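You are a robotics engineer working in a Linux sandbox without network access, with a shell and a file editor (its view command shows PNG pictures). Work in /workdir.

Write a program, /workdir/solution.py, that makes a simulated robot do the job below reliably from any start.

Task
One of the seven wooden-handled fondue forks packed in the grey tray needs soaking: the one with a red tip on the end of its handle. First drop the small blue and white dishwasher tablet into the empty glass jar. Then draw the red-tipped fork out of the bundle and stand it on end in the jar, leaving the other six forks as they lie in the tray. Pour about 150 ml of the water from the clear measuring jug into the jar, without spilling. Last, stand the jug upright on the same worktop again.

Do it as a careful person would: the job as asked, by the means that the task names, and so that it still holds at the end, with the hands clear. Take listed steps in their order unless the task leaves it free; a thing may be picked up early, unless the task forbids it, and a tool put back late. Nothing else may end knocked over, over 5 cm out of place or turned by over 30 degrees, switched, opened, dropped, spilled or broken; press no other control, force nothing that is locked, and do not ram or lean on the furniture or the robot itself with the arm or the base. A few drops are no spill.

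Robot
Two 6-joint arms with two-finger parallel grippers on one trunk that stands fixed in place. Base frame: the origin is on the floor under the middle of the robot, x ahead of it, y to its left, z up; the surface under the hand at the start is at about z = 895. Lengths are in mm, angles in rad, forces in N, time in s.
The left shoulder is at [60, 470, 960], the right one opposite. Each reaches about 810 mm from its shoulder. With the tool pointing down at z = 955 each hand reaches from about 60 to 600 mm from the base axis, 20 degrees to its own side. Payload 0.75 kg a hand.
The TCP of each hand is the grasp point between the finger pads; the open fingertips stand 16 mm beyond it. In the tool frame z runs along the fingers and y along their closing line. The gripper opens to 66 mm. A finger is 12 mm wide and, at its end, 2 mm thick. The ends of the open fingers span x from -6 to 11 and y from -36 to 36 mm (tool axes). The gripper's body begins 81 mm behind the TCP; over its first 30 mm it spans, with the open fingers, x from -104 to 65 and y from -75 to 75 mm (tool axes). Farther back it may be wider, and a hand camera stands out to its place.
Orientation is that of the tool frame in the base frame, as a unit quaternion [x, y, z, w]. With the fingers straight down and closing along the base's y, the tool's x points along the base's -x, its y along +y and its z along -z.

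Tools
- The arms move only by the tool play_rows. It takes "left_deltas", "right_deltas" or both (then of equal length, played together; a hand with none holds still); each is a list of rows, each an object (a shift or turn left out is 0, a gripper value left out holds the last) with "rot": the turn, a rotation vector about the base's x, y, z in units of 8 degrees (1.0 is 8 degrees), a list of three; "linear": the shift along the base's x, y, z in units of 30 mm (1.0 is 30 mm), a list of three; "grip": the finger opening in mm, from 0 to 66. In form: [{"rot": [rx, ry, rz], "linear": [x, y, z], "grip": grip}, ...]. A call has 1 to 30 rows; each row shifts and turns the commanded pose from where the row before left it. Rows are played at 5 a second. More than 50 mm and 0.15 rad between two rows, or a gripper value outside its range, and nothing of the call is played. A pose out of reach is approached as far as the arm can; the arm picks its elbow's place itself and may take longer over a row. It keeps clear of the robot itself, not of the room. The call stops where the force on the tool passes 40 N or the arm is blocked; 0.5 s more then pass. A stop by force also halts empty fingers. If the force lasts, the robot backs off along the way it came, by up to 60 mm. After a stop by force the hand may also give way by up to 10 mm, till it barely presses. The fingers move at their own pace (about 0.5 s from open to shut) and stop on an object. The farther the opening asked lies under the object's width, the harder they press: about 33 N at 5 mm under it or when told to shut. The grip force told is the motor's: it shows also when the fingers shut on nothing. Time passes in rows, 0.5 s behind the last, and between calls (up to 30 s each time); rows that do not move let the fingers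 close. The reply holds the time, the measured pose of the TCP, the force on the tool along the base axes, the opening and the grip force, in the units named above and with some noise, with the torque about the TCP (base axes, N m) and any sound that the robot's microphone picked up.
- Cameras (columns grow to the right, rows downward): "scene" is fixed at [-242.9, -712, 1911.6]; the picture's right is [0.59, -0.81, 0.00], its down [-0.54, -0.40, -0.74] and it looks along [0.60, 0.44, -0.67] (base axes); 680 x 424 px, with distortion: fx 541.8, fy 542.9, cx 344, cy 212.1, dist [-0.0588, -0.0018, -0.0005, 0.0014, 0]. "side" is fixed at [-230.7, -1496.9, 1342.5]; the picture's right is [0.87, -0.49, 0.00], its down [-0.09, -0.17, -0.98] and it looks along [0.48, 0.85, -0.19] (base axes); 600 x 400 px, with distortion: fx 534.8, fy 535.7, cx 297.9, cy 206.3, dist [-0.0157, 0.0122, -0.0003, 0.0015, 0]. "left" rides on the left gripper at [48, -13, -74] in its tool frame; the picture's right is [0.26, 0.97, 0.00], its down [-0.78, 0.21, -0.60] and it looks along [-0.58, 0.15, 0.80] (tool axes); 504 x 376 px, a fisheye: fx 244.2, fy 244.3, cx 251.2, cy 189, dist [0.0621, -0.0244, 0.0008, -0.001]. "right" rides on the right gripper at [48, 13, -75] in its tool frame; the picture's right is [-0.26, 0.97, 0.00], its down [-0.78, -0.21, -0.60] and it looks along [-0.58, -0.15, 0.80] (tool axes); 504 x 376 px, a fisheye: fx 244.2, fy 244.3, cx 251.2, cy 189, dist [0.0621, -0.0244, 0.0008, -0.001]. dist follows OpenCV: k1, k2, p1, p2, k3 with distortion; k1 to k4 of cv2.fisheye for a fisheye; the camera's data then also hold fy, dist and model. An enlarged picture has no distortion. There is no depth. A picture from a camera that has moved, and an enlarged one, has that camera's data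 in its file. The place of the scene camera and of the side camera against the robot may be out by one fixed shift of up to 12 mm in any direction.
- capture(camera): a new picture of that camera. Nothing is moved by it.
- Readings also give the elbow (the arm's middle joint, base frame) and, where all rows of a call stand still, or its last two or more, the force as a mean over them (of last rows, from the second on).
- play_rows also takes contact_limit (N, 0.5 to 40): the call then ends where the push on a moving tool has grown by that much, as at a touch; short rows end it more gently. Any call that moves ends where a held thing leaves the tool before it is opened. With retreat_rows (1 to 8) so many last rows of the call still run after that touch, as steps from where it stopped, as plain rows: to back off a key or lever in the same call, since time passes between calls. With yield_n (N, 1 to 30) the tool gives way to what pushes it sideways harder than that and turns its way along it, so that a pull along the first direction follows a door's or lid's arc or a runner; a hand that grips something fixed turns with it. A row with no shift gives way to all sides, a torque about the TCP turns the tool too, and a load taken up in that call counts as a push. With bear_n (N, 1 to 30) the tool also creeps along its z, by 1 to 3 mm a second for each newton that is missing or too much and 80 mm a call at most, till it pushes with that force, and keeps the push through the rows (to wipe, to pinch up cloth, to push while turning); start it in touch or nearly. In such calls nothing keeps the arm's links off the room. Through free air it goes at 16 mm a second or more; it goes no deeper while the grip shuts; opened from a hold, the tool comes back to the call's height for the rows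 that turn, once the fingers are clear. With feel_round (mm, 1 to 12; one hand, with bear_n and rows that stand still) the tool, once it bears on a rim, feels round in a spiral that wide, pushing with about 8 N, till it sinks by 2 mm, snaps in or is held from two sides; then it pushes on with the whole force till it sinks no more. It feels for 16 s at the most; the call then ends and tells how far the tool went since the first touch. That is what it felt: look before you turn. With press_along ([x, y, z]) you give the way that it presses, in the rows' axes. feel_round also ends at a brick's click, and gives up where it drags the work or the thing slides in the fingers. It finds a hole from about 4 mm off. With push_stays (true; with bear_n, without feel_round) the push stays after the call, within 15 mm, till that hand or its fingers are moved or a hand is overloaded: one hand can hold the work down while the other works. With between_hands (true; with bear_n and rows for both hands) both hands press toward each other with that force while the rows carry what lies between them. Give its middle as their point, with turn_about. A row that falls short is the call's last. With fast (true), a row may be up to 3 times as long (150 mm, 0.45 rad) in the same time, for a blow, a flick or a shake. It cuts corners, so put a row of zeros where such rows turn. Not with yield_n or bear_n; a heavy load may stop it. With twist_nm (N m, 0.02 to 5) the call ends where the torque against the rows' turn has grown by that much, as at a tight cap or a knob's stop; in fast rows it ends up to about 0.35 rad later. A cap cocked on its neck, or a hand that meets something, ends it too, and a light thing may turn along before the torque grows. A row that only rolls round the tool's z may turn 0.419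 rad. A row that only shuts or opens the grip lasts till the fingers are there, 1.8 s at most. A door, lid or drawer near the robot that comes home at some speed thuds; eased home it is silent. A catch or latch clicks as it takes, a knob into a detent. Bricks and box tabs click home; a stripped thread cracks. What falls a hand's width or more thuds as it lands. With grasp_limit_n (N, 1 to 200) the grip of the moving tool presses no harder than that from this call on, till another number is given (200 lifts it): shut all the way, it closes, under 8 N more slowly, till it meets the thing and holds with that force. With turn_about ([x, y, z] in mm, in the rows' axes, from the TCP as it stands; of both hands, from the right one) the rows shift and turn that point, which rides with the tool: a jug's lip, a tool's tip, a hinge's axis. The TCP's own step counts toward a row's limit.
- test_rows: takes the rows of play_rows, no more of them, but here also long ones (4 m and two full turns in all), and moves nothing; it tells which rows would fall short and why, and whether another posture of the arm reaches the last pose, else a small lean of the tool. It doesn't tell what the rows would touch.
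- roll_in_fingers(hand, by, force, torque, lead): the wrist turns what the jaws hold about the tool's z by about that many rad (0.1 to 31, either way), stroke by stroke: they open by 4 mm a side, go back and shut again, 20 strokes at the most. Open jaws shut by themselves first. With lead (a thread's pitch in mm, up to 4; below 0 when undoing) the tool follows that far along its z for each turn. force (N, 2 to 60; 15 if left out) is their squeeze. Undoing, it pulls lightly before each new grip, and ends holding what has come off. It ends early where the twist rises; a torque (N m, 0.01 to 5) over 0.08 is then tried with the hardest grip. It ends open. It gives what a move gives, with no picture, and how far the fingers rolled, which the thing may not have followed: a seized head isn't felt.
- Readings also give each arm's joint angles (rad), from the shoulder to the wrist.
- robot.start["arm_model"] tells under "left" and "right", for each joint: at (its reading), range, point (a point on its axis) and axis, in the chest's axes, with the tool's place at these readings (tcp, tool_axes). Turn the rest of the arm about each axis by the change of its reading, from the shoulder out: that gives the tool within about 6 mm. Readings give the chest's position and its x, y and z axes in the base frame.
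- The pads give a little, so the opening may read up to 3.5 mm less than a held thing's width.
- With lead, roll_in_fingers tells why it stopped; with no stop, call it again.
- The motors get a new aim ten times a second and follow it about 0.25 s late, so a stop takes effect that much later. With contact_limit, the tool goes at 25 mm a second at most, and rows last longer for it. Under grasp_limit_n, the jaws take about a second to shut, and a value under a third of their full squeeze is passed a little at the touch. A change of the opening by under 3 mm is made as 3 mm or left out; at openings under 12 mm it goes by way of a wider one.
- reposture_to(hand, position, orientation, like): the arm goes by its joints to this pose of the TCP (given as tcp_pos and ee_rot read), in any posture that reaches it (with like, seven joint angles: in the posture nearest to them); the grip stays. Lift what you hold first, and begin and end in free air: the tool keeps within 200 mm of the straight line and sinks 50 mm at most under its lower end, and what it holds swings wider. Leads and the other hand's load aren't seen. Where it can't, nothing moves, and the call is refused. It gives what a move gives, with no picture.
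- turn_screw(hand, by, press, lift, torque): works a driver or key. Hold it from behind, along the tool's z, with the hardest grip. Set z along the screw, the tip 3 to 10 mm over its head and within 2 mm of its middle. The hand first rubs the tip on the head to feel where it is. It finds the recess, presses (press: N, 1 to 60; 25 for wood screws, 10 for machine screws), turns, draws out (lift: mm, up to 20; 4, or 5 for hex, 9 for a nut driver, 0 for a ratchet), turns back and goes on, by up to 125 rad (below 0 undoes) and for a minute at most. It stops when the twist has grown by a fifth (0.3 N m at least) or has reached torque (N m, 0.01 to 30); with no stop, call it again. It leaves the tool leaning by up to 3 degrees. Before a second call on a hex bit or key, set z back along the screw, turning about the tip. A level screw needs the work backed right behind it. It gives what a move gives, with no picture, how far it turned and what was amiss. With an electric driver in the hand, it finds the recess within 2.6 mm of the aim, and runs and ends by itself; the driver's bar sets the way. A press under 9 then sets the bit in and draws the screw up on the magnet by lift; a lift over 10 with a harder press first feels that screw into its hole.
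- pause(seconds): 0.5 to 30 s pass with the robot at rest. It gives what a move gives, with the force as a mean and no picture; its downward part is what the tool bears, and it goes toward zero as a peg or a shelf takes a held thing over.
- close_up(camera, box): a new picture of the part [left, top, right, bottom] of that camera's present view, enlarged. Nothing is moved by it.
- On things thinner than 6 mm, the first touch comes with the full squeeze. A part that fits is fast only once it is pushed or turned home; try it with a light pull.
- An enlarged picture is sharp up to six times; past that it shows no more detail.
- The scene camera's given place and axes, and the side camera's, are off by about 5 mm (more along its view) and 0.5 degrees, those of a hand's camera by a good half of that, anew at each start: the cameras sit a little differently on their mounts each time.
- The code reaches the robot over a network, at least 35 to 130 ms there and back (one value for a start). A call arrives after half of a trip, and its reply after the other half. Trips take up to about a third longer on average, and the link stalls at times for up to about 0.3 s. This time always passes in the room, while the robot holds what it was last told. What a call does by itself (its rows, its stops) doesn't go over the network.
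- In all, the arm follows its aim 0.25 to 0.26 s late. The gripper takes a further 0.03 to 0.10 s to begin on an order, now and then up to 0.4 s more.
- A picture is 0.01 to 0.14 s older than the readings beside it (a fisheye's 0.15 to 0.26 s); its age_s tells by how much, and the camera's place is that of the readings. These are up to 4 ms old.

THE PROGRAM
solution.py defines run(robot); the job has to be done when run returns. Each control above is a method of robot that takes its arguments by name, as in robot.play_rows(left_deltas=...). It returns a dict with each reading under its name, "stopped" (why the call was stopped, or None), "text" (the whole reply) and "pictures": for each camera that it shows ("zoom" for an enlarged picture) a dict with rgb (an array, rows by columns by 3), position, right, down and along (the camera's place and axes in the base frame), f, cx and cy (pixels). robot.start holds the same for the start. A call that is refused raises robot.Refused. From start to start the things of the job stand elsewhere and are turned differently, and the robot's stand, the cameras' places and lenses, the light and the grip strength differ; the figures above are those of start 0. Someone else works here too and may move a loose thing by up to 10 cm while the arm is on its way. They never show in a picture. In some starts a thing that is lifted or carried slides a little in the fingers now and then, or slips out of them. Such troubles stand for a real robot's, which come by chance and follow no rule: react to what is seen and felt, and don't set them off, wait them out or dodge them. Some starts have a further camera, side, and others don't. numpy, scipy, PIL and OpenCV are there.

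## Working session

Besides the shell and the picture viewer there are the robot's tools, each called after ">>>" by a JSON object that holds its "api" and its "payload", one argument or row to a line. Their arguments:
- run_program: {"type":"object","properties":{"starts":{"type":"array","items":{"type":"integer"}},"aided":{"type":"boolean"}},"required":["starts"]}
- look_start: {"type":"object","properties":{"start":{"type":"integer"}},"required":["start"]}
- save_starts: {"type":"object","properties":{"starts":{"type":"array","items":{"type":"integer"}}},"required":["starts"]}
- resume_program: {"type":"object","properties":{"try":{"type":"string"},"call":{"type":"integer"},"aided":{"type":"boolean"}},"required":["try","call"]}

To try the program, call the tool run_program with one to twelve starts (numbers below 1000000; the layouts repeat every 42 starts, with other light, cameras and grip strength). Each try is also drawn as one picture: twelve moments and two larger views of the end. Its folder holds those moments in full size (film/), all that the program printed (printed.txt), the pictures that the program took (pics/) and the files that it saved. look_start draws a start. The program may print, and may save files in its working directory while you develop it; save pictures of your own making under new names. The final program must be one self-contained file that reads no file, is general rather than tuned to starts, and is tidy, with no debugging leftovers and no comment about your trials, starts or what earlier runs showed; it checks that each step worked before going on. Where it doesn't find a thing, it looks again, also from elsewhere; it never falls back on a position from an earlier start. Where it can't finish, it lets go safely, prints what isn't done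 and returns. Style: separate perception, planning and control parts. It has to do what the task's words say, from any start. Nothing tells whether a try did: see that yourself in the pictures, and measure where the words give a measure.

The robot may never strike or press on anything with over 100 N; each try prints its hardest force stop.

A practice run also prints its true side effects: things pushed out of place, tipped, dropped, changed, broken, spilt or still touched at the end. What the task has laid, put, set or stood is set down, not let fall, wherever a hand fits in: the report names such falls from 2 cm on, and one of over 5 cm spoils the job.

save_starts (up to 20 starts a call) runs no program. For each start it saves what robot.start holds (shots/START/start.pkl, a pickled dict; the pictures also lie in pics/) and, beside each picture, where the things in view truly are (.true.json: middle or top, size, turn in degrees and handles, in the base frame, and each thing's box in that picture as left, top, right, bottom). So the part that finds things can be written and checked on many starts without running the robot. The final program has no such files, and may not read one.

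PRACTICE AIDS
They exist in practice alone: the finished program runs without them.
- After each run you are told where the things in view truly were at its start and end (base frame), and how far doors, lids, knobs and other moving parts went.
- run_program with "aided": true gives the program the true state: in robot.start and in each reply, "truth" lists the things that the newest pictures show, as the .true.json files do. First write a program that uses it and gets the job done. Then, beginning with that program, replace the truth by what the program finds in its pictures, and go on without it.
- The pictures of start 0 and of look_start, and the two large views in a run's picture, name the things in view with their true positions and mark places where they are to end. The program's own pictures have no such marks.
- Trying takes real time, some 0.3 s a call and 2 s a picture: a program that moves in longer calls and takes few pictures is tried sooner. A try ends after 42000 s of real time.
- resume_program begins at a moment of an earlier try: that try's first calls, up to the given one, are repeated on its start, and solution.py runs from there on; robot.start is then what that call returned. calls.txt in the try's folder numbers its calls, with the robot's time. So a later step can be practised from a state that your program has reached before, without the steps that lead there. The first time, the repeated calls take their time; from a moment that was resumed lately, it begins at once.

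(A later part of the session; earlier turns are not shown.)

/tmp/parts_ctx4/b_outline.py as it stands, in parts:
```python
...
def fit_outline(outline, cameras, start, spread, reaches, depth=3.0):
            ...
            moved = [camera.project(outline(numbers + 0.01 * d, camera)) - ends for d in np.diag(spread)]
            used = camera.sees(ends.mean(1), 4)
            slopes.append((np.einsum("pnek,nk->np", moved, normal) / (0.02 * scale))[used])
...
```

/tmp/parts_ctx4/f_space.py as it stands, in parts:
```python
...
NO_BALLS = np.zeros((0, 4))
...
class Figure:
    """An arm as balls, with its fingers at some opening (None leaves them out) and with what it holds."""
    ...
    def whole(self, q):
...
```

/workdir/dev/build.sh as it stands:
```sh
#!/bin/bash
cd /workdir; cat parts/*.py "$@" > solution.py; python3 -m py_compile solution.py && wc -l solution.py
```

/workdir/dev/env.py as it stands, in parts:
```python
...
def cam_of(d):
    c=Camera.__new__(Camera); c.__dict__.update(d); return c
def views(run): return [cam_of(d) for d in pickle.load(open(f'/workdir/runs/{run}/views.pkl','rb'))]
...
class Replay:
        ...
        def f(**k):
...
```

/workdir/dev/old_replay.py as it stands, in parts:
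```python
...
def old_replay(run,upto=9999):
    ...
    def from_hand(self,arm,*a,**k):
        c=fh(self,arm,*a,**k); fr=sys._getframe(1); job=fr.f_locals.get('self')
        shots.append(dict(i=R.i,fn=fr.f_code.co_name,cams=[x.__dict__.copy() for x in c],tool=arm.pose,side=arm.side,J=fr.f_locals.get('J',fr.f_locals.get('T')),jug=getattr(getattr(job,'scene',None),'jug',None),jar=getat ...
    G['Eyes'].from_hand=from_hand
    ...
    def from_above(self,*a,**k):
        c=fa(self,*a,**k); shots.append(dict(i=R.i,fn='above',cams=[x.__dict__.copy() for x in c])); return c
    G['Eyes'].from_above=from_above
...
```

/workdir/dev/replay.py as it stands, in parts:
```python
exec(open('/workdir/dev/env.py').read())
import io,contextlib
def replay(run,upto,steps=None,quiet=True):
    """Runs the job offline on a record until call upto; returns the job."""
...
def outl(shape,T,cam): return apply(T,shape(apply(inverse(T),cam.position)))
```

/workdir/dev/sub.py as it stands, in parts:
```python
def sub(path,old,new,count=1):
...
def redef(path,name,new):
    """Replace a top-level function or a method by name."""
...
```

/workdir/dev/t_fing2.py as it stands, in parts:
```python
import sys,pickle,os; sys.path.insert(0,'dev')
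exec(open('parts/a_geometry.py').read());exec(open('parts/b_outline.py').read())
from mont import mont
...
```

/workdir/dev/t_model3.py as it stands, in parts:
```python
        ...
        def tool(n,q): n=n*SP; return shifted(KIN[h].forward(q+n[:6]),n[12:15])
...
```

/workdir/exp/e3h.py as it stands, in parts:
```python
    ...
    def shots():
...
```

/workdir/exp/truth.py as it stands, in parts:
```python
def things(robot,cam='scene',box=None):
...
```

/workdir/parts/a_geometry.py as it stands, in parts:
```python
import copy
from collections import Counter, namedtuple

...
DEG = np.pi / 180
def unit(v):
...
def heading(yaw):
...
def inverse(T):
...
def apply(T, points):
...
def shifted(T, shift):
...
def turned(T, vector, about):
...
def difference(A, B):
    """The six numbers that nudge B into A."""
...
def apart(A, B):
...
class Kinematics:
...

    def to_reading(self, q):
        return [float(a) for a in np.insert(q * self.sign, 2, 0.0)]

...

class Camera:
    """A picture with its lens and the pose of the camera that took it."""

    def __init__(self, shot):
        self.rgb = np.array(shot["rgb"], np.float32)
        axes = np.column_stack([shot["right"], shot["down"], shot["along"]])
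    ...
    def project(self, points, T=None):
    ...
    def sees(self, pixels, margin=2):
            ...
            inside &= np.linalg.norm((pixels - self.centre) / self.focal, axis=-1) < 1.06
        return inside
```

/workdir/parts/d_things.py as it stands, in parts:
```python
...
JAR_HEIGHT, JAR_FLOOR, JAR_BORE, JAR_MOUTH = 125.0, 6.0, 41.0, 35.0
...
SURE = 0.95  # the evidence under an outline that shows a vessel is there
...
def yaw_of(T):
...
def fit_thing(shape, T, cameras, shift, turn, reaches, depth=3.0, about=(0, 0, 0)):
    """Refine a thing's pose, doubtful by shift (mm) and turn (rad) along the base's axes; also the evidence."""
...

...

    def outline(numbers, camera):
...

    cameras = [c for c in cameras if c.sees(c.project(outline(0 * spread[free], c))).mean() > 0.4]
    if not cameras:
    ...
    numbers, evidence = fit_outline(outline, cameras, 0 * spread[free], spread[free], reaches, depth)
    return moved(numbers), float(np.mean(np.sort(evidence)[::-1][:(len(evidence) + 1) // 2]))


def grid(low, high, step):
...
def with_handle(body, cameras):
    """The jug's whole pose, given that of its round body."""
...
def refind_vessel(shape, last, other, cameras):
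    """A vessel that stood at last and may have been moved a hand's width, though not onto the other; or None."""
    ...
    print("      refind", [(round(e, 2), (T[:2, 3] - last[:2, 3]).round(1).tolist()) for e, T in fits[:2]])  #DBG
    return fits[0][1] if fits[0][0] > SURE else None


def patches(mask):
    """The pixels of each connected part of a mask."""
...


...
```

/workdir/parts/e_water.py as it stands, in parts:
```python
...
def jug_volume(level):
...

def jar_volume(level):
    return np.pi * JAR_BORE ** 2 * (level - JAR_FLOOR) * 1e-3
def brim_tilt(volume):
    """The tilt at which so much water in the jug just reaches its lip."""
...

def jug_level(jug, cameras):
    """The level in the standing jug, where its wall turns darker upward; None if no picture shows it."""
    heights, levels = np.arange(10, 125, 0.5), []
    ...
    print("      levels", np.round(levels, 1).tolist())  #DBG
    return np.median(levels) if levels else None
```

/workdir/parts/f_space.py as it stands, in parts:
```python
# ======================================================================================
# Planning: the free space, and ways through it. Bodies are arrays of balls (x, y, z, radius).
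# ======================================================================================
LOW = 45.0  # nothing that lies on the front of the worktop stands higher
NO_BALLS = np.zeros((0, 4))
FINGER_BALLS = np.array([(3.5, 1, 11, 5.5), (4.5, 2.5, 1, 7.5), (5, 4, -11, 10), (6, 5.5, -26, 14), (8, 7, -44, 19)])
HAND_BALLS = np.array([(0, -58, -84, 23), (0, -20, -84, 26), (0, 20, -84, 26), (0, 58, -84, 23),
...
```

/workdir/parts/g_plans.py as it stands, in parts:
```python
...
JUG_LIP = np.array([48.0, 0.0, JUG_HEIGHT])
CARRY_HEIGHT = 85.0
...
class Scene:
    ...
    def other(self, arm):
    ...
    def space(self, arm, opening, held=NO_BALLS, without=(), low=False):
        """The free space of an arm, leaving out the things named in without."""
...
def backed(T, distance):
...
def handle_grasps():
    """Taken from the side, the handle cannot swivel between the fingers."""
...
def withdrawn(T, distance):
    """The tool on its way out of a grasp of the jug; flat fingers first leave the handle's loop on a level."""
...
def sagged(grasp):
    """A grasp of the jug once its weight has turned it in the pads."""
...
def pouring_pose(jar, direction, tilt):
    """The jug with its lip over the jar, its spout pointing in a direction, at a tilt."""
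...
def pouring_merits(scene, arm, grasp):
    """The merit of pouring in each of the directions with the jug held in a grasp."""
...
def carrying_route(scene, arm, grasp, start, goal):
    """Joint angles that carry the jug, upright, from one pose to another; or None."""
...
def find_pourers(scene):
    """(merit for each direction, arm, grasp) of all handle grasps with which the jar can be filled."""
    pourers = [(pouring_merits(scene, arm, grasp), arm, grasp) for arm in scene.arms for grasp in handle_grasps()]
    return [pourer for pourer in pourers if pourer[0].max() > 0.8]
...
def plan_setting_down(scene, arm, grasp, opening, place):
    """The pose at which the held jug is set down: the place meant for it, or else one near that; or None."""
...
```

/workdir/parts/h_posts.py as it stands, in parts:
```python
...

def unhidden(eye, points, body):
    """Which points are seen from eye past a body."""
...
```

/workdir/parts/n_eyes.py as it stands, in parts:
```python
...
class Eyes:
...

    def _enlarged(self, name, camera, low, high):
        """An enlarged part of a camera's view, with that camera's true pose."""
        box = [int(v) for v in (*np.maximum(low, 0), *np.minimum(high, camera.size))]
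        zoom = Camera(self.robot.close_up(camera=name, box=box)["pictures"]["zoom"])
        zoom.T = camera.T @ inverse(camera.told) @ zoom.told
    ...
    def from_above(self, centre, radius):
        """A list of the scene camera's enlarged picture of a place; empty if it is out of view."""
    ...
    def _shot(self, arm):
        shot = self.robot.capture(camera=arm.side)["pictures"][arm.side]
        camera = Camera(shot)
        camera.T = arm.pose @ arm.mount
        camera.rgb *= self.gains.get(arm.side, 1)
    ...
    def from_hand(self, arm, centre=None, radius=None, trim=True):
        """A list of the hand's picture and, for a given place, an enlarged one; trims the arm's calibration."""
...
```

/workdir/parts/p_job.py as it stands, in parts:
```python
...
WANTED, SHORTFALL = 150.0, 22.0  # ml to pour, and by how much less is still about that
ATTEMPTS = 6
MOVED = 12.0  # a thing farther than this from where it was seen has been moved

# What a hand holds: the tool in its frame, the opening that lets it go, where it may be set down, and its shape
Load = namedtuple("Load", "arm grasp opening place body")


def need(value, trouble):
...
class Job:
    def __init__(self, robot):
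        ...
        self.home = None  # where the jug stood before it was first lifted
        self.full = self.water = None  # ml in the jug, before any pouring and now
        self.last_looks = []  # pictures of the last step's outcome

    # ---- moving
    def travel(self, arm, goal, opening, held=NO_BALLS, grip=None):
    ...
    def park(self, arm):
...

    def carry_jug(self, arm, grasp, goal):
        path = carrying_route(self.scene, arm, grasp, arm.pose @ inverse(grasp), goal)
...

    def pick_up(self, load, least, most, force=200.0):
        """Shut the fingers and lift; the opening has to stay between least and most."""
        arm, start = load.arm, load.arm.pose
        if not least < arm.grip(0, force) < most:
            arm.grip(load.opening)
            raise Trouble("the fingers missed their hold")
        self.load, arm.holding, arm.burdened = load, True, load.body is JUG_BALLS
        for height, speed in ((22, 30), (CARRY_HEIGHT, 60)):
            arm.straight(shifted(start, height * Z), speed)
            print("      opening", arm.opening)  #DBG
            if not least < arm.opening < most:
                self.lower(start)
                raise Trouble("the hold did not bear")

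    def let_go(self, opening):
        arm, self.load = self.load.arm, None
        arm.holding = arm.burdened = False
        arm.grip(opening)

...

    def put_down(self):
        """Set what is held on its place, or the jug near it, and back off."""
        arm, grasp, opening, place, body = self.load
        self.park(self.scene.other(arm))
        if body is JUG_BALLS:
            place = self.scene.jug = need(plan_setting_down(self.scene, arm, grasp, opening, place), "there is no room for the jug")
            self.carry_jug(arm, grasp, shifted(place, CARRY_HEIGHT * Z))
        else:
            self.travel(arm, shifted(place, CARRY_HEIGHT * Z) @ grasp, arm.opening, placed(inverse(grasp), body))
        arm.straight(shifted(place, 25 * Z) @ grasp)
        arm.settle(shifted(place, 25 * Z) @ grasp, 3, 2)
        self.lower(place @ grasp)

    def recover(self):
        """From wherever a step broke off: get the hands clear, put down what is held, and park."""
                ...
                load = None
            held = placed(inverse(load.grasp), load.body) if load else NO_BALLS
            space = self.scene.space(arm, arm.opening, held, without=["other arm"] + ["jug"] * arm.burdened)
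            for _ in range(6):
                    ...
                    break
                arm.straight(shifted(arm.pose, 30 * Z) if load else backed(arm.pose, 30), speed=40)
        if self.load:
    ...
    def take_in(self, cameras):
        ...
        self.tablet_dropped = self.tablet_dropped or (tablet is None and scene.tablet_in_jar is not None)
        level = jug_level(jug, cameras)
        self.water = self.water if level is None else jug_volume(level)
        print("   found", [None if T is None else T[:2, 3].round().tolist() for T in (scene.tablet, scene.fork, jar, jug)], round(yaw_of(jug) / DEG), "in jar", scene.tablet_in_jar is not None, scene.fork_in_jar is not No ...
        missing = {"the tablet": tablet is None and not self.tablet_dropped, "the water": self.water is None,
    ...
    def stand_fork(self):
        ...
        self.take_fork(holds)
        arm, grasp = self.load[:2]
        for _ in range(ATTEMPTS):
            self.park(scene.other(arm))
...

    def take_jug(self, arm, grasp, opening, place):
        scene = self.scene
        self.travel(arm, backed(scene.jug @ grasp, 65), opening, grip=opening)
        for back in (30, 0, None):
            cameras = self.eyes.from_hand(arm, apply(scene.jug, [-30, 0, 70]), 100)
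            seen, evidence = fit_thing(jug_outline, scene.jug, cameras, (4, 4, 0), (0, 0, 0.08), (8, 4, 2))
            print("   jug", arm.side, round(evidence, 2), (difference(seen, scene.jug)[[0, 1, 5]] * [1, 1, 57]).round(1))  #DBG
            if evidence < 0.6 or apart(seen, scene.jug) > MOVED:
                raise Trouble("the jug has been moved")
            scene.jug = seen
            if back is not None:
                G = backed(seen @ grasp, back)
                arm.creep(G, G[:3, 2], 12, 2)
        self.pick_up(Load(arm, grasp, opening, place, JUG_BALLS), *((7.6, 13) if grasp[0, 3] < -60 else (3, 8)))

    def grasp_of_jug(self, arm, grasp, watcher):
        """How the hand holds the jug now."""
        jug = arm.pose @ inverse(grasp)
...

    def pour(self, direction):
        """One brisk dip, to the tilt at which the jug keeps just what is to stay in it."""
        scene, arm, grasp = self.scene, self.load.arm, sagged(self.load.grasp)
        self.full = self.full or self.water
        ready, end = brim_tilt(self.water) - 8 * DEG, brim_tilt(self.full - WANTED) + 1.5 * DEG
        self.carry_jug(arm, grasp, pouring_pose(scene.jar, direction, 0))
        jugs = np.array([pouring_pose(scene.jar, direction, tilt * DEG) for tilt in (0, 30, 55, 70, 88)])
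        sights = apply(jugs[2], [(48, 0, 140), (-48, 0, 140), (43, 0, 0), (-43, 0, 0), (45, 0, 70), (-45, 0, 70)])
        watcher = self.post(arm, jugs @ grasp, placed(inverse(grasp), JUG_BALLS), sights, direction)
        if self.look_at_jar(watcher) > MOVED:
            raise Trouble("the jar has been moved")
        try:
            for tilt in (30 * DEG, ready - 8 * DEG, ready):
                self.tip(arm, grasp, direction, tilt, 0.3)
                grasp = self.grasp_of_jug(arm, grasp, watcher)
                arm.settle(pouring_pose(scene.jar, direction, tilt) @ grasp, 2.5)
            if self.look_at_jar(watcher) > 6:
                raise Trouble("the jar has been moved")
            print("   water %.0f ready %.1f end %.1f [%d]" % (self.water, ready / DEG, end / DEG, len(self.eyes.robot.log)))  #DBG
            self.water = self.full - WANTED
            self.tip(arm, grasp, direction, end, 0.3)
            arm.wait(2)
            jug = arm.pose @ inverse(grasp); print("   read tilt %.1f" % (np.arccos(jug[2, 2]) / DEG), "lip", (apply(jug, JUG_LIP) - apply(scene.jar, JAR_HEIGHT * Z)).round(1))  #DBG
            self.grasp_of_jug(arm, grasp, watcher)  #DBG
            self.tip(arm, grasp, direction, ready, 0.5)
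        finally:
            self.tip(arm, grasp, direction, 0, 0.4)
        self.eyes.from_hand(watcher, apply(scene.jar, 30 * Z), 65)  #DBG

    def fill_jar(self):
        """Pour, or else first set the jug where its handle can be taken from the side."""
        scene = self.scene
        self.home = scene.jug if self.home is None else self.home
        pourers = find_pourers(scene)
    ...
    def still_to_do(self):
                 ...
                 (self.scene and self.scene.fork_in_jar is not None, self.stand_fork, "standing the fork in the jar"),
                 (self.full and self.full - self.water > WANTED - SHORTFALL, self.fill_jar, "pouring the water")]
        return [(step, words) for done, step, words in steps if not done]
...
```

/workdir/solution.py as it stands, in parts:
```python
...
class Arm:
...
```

```bash
cd /workdir; export OMP_NUM_THREADS=1; python3 - <<'E'
exec(open('dev/sub.py').read())
redef('a_geometry.py','to_reading','')
redef('h_posts.py','unhidden','')
sub('a_geometry.py','''class Camera:
    """A picture with its lens and the pose of the camera that took it."""

    def __init__(self, shot):
''','''NO_BALLS = np.zeros((0, 4))  # bodies are arrays of balls (x, y, z, radius)


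def unhidden(eye, points, body):
    """Which points are seen from eye past a body."""
    ahead = unit(points - eye) @ (body[:, :3] - eye).T
    along = np.clip(ahead, 0, np.linalg.norm(points - eye, axis=1, keepdims=True))
    return np.all(((body[:, :3] - eye) ** 2).sum(1) - 2 * along * ahead + along ** 2 > body[:, 3] ** 2, 1)


class Camera:
    """A picture with its lens, the pose of the camera that took it, and the parts of the robot that may hide things."""

    def __init__(self, shot, screens=NO_BALLS):
        self.screens = screens
''')
sub('a_geometry.py','''        return inside
''','''        return inside

    def shows(self, points):
        """Which points lie in the picture and are not behind the robot."""
        return self.sees(self.project(points), 4) & unhidden(self.position, points, self.screens)
''')
sub('f_space.py','NO_BALLS = np.zeros((0, 4))\n','')
sub('f_space.py',' Bodies are arrays of balls (x, y, z, radius).','')
sub('f_space.py','and ways through it.','and ways through it')
sub('b_outline.py','used = camera.sees(ends.mean(1), 4)','used = camera.shows(space.mean(1))')
sub('d_things.py','if c.sees(c.project(outline(0 * spread[free], c))).mean() > 0.4]','if c.shows(outline(0 * spread[free], c).mean(1)).mean() > 0.3]')
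sub('dev/env.py','c.__dict__.update(d);','c.screens=NO_BALLS; c.__dict__.update(d);')
sub('dev/old_replay.py',"cams=[x.__dict__.copy() for x in c],tool","cams=[dict(x.__dict__,screens=scr(self,arm)) for x in c],tool")
sub('dev/old_replay.py',"fn='above',cams=[x.__dict__.copy() for x in c]","fn='above',by=sys._getframe(1).f_code.co_name,cams=[dict(x.__dict__,screens=scr(self,None)) for x in c]")
sub('dev/old_replay.py',"    fh=G[","""    def scr(eyes,own):
        return np.concatenate([Figure(a,a.opening).whole(a.q)[-10 if a is own else 0:] for a in eyes.arms])
    fh=G[""")
E
(python3 dev/old_replay.py 028_start30 023_start1008 023_start1009 022_start5 > /tmp/a.txt 2>&1 &  python3 dev/old_replay.py 028_start26 028_start9 023_start1010 022_start500 023_start501 > /tmp/b.txt 2>&1; wait); cat /tmp/a.txt /tmp/b.txt | cut -c1-80
cat > dev/t1.py <<'E'
exec(open('/workdir/dev/replay.py').read())
rng=np.random.default_rng(0)
def bare(cams): return [cam_of(dict(c.__dict__,screens=NO_BALLS)) for c in cams]
def stats(shape,J,cams,turn):
    fit=lambda W,c:fit_thing(shape,W,c,(4,4,0),(0,0,turn),(8,4,2))
    T,e=fit(J,cams); f=[]
    for d in (15,20,25,30,40,50,60,80,100,35,45,70):
        W=shifted(J,d*heading(rng.uniform(0,6.3))); U,v=fit(W,cams)
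        if apart(U,W)<8: f.append(v)
    return '%.2f>%.2f (%2.0f%%) %4.1f %4.1f false %.2f'%(fit(J,bare(cams))[1],e,100*cams[0].shows(outl(shape,J,cams[0]).mean(1)).mean(),apart(T,J),(yaw_of(T)-yaw_of(J))/DEG,max(f,default=0))
for run in ['028_start9','028_start26','028_start30','023_start1008','023_start1009','023_start1010']:
    S=pickle.load(open(f'/workdir/runs/{run}/shots.pkl','rb')); n=0
    for k,s in enumerate(S):
        own=[cam_of(d) for d in s['cams']]
        if s['fn']=='run':
            n+=1
            if n in(1,3,5): print(run[4:],s['i'],'own',stats(jug_outline,s['J'],own[:1],.08),' above',stats(jug_outline,s['J'],[cam_of(d) for d in S[k-1]['cams']],.08)) 
        if s['fn']=='take_jug': print(run[4:],s['i'],'own',stats(jug_outline,s['jug'],own[:1],.08),' zoom',stats(jug_outline,s['jug'],own[1:],.08))
        if s['fn']=='look_at_jar': print(run[4:],s['i'],'JAR',stats(jar_outline,s['jar'],own[-1:],0),' above',stats(jar_outline,s['jar'],[cam_of(d) for d in S[k+1]['cams']],0))
E
python3 dev/t1.py
```

```text
028_start30 []
023_start1008 [(273, 'take_jug'), (281, 'take_jug'), (291, 'take_jug')]
023_start1009 [(189, 'take_jug'), (196, 'take_jug'), (202, 'take_jug'), (254, 't
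022_start5 [(161, 'look_at_jug'), (168, 'look_at_jug'), (175, 'look_at_jug'), (1
028_start26 []
028_start9 []
023_start1010 [(185, 'take_jug'), (192, 'take_jug'), (198, 'take_jug'), (258, 't
022_start500 [(230, 'look_at_jug'), (237, 'look_at_jug'), (245, 'look_at_jug'), 
023_start501 []
start9 42 own 1.14>1.16 (65%)  7.4  0.6 false 0.94  above 1.12>1.49 (55%)  1.2 -0.1 false 0.77
start9 86 own 1.12>1.19 (65%)  8.3  3.0 false 0.92  above 1.04>1.62 (45%)  1.2 -1.6 false 1.11
start9 137 own 0.81>0.92 (52%)  0.6 -2.7 false 0.85  above 1.40>1.55 (85%)  0.6  0.5 false 0.62
start26 42 own 0.88>0.78 (48%)  5.3  6.8 false 0.65  above 1.54>1.54 (100%)  0.5 -0.0 false 0.60
start26 104 own 0.79>0.75 (48%)  9.2  6.0 false 0.76  above 1.55>1.55 (100%)  0.2  0.1 false 0.75
start26 167 own 0.85>0.87 (37%)  3.7  3.7 false 0.68  above 1.56>1.56 (100%)  0.2  0.0 false 0.80
start30 39 own 0.82>1.09 (57%)  1.9 -3.8 false 0.74  above 1.45>1.45 (100%)  0.8 -0.1 false 0.66
start30 110 own 0.87>1.09 (63%)  9.2 -2.4 false 0.74  above 1.48>1.48 (100%)  0.9  0.1 false 0.58
start30 157 own 0.88>1.05 (62%)  3.4 -4.0 false 0.76  above 1.49>1.49 (98%)  1.5  0.1 false 0.78
start1008 50 JAR 1.04>1.04 (100%)  5.3  0.0 false 0.66  above 1.25>1.40 (50%)  0.8  0.0 false 0.94
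start1008 57 JAR 1.00>1.04 (90%)  5.0  0.0 false 0.70  above 0.91>1.27 (33%)  1.9  0.0 false 0.95
start1008 139 JAR 1.04>1.04 (100%)  5.2  0.0 false 0.73  above 1.19>1.40 (50%)  1.4  0.0 false 1.04
start1008 146 JAR 0.99>1.04 (90%)  5.0  0.0 false 0.65  above 0.76>1.33 (31%)  2.1  0.0 false 0.84
start1008 220 JAR 1.05>1.05 (100%)  1.4  0.0 false 0.58  above 1.36>1.36 (100%)  1.3  0.0 false 0.98
start1008 273 own 1.10>1.15 (72%)  2.5  0.9 false 0.70  zoom 1.05>1.08 (80%)  2.1  0.8 false 0.71
start1008 281 own 0.91>0.98 (63%)  0.4 -0.2 false 0.84  zoom 0.96>1.01 (90%)  1.5 -0.3 false 0.55
start1008 291 own 0.90>0.92 (48%)  3.2 -0.1 false 0.79  zoom 0.90>0.99 (80%)  0.2  0.5 false 0.66
start1009 50 JAR 1.03>1.03 (100%)  2.0  0.0 false 0.67  above 0.76>1.16 (50%)  0.4  0.0 false 0.88
start1009 57 JAR 1.05>1.12 (90%)  5.3  0.0 false 0.71  above 0.68>0.00 (24%)  0.0  0.0 false 1.07
start1009 132 JAR 1.41>1.41 (100%)  5.6  0.0 false 0.70  above 1.13>1.13 (100%)  0.5  0.0 false 0.82
start1009 189 own 1.26>1.32 (80%)  1.7  1.0 false 0.84  zoom 1.21>1.27 (85%)  1.1 -0.8 false 0.85
start1009 196 own 1.24>1.34 (73%)  0.3 -0.6 false 0.91  zoom 1.23>1.31 (83%)  0.4 -0.8 false 0.88
start1009 202 own 1.00>1.10 (70%)  0.5  0.5 false 0.99  zoom 1.02>1.09 (88%)  1.2  0.1 false 0.80
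start1009 254 own 0.87>1.04 (72%)  7.5 -4.6 false 0.67  zoom 0.83>0.98 (72%)  2.1 -1.4 false 0.68
start1009 261 own 0.79>0.98 (53%)  5.6 -1.5 false 0.99  zoom 0.78>0.90 (57%)  1.3 -4.5 false 0.69
start1009 268 own 0.78>1.00 (43%)  3.1  1.0 false 0.58  zoom 0.72>0.85 (57%)  1.1  5.0 false 0.63
start1009 277 JAR 1.07>1.07 (100%)  2.0  0.0 false 0.66  above 1.19>1.19 (100%)  0.1  0.0 false 0.70
start1009 306 JAR 1.09>1.09 (100%)  2.0  0.0 false 0.89  above 1.14>1.12 (86%)  4.6  0.0 false 0.98
start1010 48 JAR 1.16>1.16 (100%)  6.0  0.0 false 0.65  above 1.36>1.38 (93%)  0.4  0.0 false 0.83
start1010 55 JAR 1.11>1.12 (90%)  5.3  0.0 false 0.76  above 1.24>1.36 (83%)  0.9  0.0 false 0.86
start1010 129 JAR 1.17>1.17 (100%)  6.6  0.0 false 0.71  above 1.37>1.37 (100%)  0.7  0.0 false 1.12
start1010 185 own 1.12>1.17 (78%)  1.6  0.0 false 0.75  zoom 0.99>1.02 (92%)  0.4  0.1 false 0.70
start1010 192 own 0.98>1.13 (67%)  1.2  0.8 false 0.82  zoom 0.93>1.04 (83%)  0.4  0.4 false 0.67
start1010 198 own 0.87>1.05 (55%)  0.1 -0.0 false 0.89  zoom 0.85>0.99 (78%)  0.3  0.0 false 0.73
start1010 258 own 0.89>1.26 (62%)  5.5 -0.0 false 0.82  zoom 0.80>1.10 (62%)  5.4  0.8 false 0.67
start1010 266 own 0.90>1.14 (58%)  3.5 -2.2 false 0.77  zoom 0.83>1.09 (58%)  1.6 -0.3 false 0.81
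start1010 272 own 0.86>1.01 (65%)  4.6 -1.7 false 0.67  zoom 0.72>0.86 (65%)  4.5 -1.7 false 0.63
start1010 282 JAR 1.20>1.20 (100%)  5.7  0.0 false 0.83  above 1.44>1.44 (100%)  0.4  0.0 false 0.87
start1010 303 JAR 1.19>1.19 (100%)  5.3  0.0 false 0.67  above 1.27>1.27 (100%)  0.5  0.0 false 1.02
```

```bash
cd /workdir; export OMP_NUM_THREADS=1; python3 - <<'E'
exec(open('dev/sub.py').read())
# perception
sub('d_things.py','[:(len(evidence) + 1) // 2]','[:len(evidence) // 2 + 1]')
sub('d_things.py','return fits[0][1] if fits[0][0] > SURE else None','return fits[0][1] if fits[0][0] > SURE - 0.07 else None')
sub('d_things.py','''def patches(mask):''','''def held_jug(expected, tool, cameras):
    """The jug in the fingers, where it may have slid or swung round; or None."""
    def fit(T):
        return fit_thing(jug_outline, T, cameras, 2.5, 0.08, (10, 5, 2), about=apply(inverse(expected), tool[:3, 3]))[::-1]

    fits = [fit(expected)]
    if fits[0][0] < SURE + 0.15:
        for swivel, swing in grid([-48, -48], [49, 49], 16) * DEG:
            T = turned(expected, swing * tool[:3, 1], tool[:3, 3])
            fits += [fit(turned(T @ pose(p=-slide * Z), swivel * T[:3, 2], tool[:3, 3])) for slide in (0, 18)]
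    evidence, T = max(fits, key=lambda fit: fit[0])
    print("      held", round(evidence, 2), len(fits), (difference(inverse(expected) @ T, np.eye(4)) * [1, 1, 1, 57, 57, 57]).round().astype(int), "tilt", round(np.arccos(T[2, 2]) / DEG, 1))  #DBG
    return T if evidence > SURE - 0.07 else None


def patches(mask):''')
sub('e_water.py','''def jug_level(jug, cameras):
    """The level in the standing jug, where its wall turns darker upward; None if no picture shows it."""''','''def jug_levels(jug, cameras):
    """The level in the standing jug, where its wall turns darker upward, from each picture that shows it."""''')
sub('e_water.py','return np.median(levels) if levels else None','return levels')
redef('e_water.py','jar_volume','')
# eyes
sub('n_eyes.py','''        zoom = Camera(self.robot.close_up(camera=name, box=box)["pictures"]["zoom"])''','''        zoom = Camera(self.robot.close_up(camera=name, box=box)["pictures"]["zoom"], self._screens(name))''')
sub('n_eyes.py','''        camera = Camera(shot)
''','''        camera = Camera(shot, self._screens(arm.side))
''')
sub('n_eyes.py','''    def _enlarged(''','''    def _screens(self, name):
        """What may stand in a camera's way: the arms, but of its own only the fingers."""
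        return np.concatenate([Figure(arm, arm.opening).whole(arm.q)[-2 * len(FINGER_BALLS) if arm.side == name else 0:]
                               for arm in self.arms])

    def _enlarged(''')
# plans
sub('g_plans.py','''    pourers = [(pouring_merits(scene, arm, grasp), arm, grasp) for arm in scene.arms for grasp in handle_grasps()]''',
'''    pourers = [(pouring_merits(scene, arm, grasp) - 0.5 * abs(grasp[0, 2]), arm, grasp) for arm in scene.arms for grasp in handle_grasps()]''')
# job
sub('p_job.py','''# What a hand holds: the tool in its frame, the opening that lets it go, where it may be set down, and its shape
Load = namedtuple("Load", "arm grasp opening place body")
''','''

class Load:
    """What a hand holds: the tool in its frame, the opening that lets it go, where it may be set down, and its shape."""

    def __init__(self, arm, grasp, opening, place, body):
        self.arm, self.opening, self.place, self.body = arm, opening, place, body
        self.grasp = self.first_grasp = grasp

    @property
    def pose(self):
        return self.arm.pose @ inverse(self.grasp)

    @property
    def held(self):
        """Its shape in the tool's frame."""
        return placed(inverse(self.grasp), self.body)
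''')
sub('p_job.py','has been moved\n\n\n\nclass','has been moved\n\n\nclass')
sub('a_geometry.py','from collections import Counter, namedtuple','from collections import Counter')
sub('p_job.py','''        self.full = self.water = None  # ml in the jug, before any pouring and now
''','''        self.full = self.water = None  # ml in the jug, before any pouring and now
        self.levels, self.pours = [], 0  # the water levels seen since the last pouring, and how many pourings there were
''')
redef('p_job.py','carry_jug','''
    def carry_jug(self, goal):
        path = carrying_route(self.scene, self.load.arm, self.load.grasp, self.load.pose, goal)
        self.load.arm.follow(need(path, "the jug finds no free way"), 130, 0.45)
''')
redef('p_job.py','pick_up','''
    def pick_up(self, load, least, most, force=200.0):
        """Shut the fingers and lift; the opening has to stay between least and most."""
        arm, start = load.arm, load.arm.pose
        if not least < arm.grip(0, force) < most:
            print("      missed", arm.opening)  #DBG
            self.back_off(arm, load.opening, start)
            raise Trouble("the fingers missed their hold")
        self.load, arm.holding, arm.burdened = load, True, load.body is JUG_BALLS
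        seq = [arm.opening]  #DBG
        for height, speed in ((22, 30), (CARRY_HEIGHT, 60)):
            arm.straight(shifted(start, height * Z), speed)
            seq.append(arm.opening); height > 30 and print("      opening", seq)  #DBG
            if not least < arm.opening < most:
                print("      opening", seq)  #DBG
                self.lower(start @ inverse(load.grasp))
                raise Trouble("the hold did not bear")
''')
redef('p_job.py','lower','''
    def back_off(self, arm, opening, T):
        """Open the fingers and draw them out from round a thing, by way of the pose in which they lie free of it."""
        arm.grip(opening)
        arm.settle(T, 3, 3)
        arm.straight(withdrawn(T, 30), speed=40)
        arm.settle(withdrawn(T, 65), 8)

    def lower(self, place):
        """Bring the load down on a place under it, let go and back off."""
        load, arm = self.load, self.load.arm
        short = arm.creep(place @ load.grasp, -Z, 7, 8)
        print("   put down", place[:2, 3].round(), round(short, 1))  #DBG
        self.let_go(load.opening)
        slid = np.clip(arm.pose[2, 3] - (place @ load.first_grasp)[2, 3], 0, 25 * (load.body is JUG_BALLS))
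        self.back_off(arm, load.opening, shifted(arm.pose, -slid * Z))
''')
redef('p_job.py','put_down','''
    def put_down(self):
        """Set what is held on its place, or the jug near it, and back off."""
        scene, load, arm, place = self.scene, self.load, self.load.arm, self.load.place
        self.park(scene.other(arm))
        if load.body is JUG_BALLS:
            place = scene.jug = need(plan_setting_down(scene, arm, load.grasp, load.opening, place), "there is no room for the jug")
            self.carry_jug(shifted(place, CARRY_HEIGHT * Z))
        else:
            self.travel(arm, shifted(place, CARRY_HEIGHT * Z) @ load.grasp, arm.opening, load.held)
        arm.straight(shifted(place, 25 * Z) @ load.grasp)
        arm.settle(shifted(place, 25 * Z) @ load.grasp, 3, 2)
        self.lower(place)
''')
sub('p_job.py','held = placed(inverse(load.grasp), load.body) if load else NO_BALLS\n            space = self.scene.space(arm, arm.opening, held, without','space = self.scene.space(arm, arm.opening, load.held if load else NO_BALLS, without')
sub('p_job.py','if load else backed(arm.pose, 30), speed=40)','if load else withdrawn(arm.pose, 30), speed=40)')
sub('p_job.py','''        level = jug_level(jug, cameras)
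        self.water = self.water if level is None else jug_volume(level)
''','''        self.levels += jug_levels(jug, cameras)
        self.water = jug_volume(np.median(self.levels)) if self.levels else self.water
''')
sub('p_job.py','"water", level and round(self.water))','"water", self.water and round(self.water))')
sub('p_job.py','        arm, grasp = self.load[:2]\n','        arm, grasp = self.load.arm, self.load.grasp\n')
redef('p_job.py','take_jug','''
    def take_jug(self, arm, grasp, opening, place):
        scene = self.scene
        G, centre = scene.jug @ grasp, apply(scene.jug, [-25, 0, 70])
        self.travel(arm, withdrawn(G, 65), opening, grip=opening)
        for back, goal in ((65, 30), (30, 0)):
            cameras = self.eyes.from_hand(arm, centre, 100, trim=False) + self.eyes.from_above(centre, 170)
            seen = refind_vessel(jug_body_outline, scene.jug, scene.jar, cameras)
            if seen is None or apart(seen, scene.jug) > MOVED:
                scene.jug = scene.jug if seen is None else with_handle(seen, cameras)
                arm.straight(withdrawn(G, 65), speed=40)
                raise Trouble("the jug has been moved")
            arm.creep(withdrawn(G, goal), unit((withdrawn(G, goal) - withdrawn(G, back))[:3, 3]), 12, 2)
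        self.pick_up(Load(arm, grasp, opening, place, JUG_BALLS), *((5.5, 13) if grasp[0, 3] < -60 else (2.8, 8)))
        self.load.grasp = sagged(grasp)
        self.look_at_jug(arm)
''')
redef('p_job.py','grasp_of_jug','''
    def look_at_jug(self, watcher):
        """Find how the jug lies in the fingers now; it must not have swung round."""
        load, centre = self.load, apply(self.load.pose, [-20, 0, 70])
        cameras = self.eyes.from_hand(watcher, centre, 105, trim=watcher is not load.arm)[-1:] + self.eyes.from_above(centre, 130)
        load.grasp = inverse(need(held_jug(load.pose, load.arm.pose, cameras), "the jug is not to be seen in the fingers")) @ load.arm.pose
        if np.linalg.norm(difference(load.grasp, load.first_grasp)[3:]) > 22 * DEG:
            raise Trouble("the jug has swung round in the fingers")
''')
redef('p_job.py','tip','''
    def tip(self, direction, tilt, turn_speed):
        """Turn the jug about its lip to a tilt."""
        arm, now = self.load.arm, np.arccos(self.load.pose[2, 2])
        tilts = np.linspace(now, tilt, int(abs(tilt - now) / 0.05) + 2)[1:]
        arm.follow(arm.joints_along([pouring_pose(self.scene.jar, direction, t) @ self.load.grasp for t in tilts]), 150, turn_speed)
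''')
redef('p_job.py','pour','''
    def pour(self, direction):
        """One brisk dip, to the tilt at which the jug keeps just what is to stay in it."""
        scene, load, arm = self.scene, self.load, self.load.arm
        full = self.full or self.water
        ready, end = brim_tilt(self.water) - 8 * DEG, brim_tilt(full - WANTED) + 1.5 * DEG
        self.carry_jug(pouring_pose(scene.jar, direction, 0))
        jugs = np.array([pouring_pose(scene.jar, direction, tilt * DEG) for tilt in (0, 30, 55, 70, 88)])
        sights = apply(jugs[2], [(48, 0, 140), (-48, 0, 140), (43, 0, 0), (-43, 0, 0), (45, 0, 70), (-45, 0, 70)])
        watcher = self.post(arm, jugs @ load.grasp, load.held, sights, direction)
        if self.look_at_jar(watcher) > MOVED:
            raise Trouble("the jar has been moved")
        self.look_at_jug(watcher)
        try:
            for tilt in (30 * DEG, ready - 8 * DEG, ready):
                self.tip(direction, tilt, 0.3)
                self.look_at_jug(watcher)
                arm.settle(pouring_pose(scene.jar, direction, tilt) @ load.grasp, 2.5)
            if self.look_at_jar(watcher) > 6:
                raise Trouble("the jar has been moved")
            if np.linalg.norm(apply(load.pose, JUG_LIP) - apply(pouring_pose(scene.jar, direction, ready), JUG_LIP)) > 9:
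                raise Trouble("the jug's lip does not come over the jar")
            print("   water %.0f ready %.1f end %.1f [%d]" % (self.water, ready / DEG, end / DEG, len(self.eyes.robot.log)))  #DBG
            self.full, self.water, self.levels, self.pours = full, full - WANTED, [], self.pours + 1
            self.tip(direction, end, 0.3)
            arm.wait(2)
            print("   read tilt %.1f" % (np.arccos(load.pose[2, 2]) / DEG), "lip", (apply(load.pose, JUG_LIP) - apply(scene.jar, JAR_HEIGHT * Z)).round(1))  #DBG
            self.tip(direction, ready, 0.5)
        finally:
            self.tip(direction, 0, 0.4)
        self.look_at_jug(watcher)
        self.eyes.from_hand(watcher, apply(scene.jar, 30 * Z), 65)  #DBG
''')
sub('p_job.py','(self.full and self.full - self.water > WANTED - SHORTFALL, self.fill_jar','(self.pours > 1 or (self.pours and self.full - self.water > WANTED - SHORTFALL), self.fill_jar')
E
grep -n "JAR_BORE\|Load(" parts/*.py; dev/build.sh dev/rec.py; python3 -m pyflakes solution.py 2>/dev/null | head
cat > dev/t1.py <<'E'
exec(open('/workdir/dev/replay.py').read())
import time
ims=[];lab=[]
for run in ['023_start1009','023_start1010']:
    for s in pickle.load(open(f'/workdir/runs/{run}/shots.pkl','rb')):
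        if s['fn']!='grasp_of_jug': continue
        cams=[cam_of(d) for d in s['cams']][-1:]; g=s['grasp']; J=s['worker']@inverse(g); t=time.time()
        T=held_jug(J,s['worker'],cams); print(time.time()-t,cams[0].shows(outl(jug_outline,J,cams[0]).mean(1)).mean())
E
python3 dev/t1.py
```

```text
parts/d_things.py:9:JAR_HEIGHT, JAR_FLOOR, JAR_BORE, JAR_MOUTH = 125.0, 6.0, 41.0, 35.0
parts/p_job.py:210:        self.pick_up(Load(arm, grasp, width + 16, tablet, TABLET_BALLS), width - 5, width + 5, 15)
parts/p_job.py:253:        self.pick_up(Load(arm, grasp, FORK_OPENING, fork, FORK_BALLS), 5, 13)
parts/p_job.py:312:        self.pick_up(Load(arm, grasp, opening, place, JUG_BALLS), *((5.5, 13) if grasp[0, 3] < -60 else (2.8, 8)))
2209 solution.py
      held 0.83 99 [-30  67 -21   2   2  49] tilt 31.2
4.863711833953857 0.8166666666666667
      held 0.84 99 [-51 -80  -6 -15   4 -54] tilt 60.4
4.92302680015564 0.85
      held 0.84 99 [-54 -91  27 -24   2 -50] tilt 71.9
3.6917808055877686 0.8833333333333333
      held 0.82 99 [-62  19 -55 -15  25  53] tilt 94.6
3.619166135787964 0.8166666666666667
      held 1.11 1 [-10  -8  -4  -6   6   6] tilt 35.3
0.04512977600097656 0.9
      held 1.36 1 [-2 -3  0 -5  2  1] tilt 52.7
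0.04420948028564453 0.9333333333333333
      held 1.34 1 [0 1 1 0 0 0] tilt 58.4
0.07964158058166504 0.9666666666666667
      held 1.22 1 [0 0 1 0 0 0] tilt 79.6
0.04314589500427246 0.9666666666666667
```

```bash
cd /workdir; cat >> dev/rec.py <<'E'
def print(*a):
    t=' '.join(map(str,a)); open('log.txt','a').write(t+'\n')
    if t[:1] not in ' =': _b.print(t)
E
sed -i 's/JAR_HEIGHT, JAR_FLOOR, JAR_BORE, JAR_MOUTH = 125.0, 6.0, 41.0, 35.0/JAR_HEIGHT, JAR_FLOOR, JAR_MOUTH = 125.0, 6.0, 35.0/' parts/d_things.py; dev/build.sh dev/rec.py
```

```text
2212 solution.py
```

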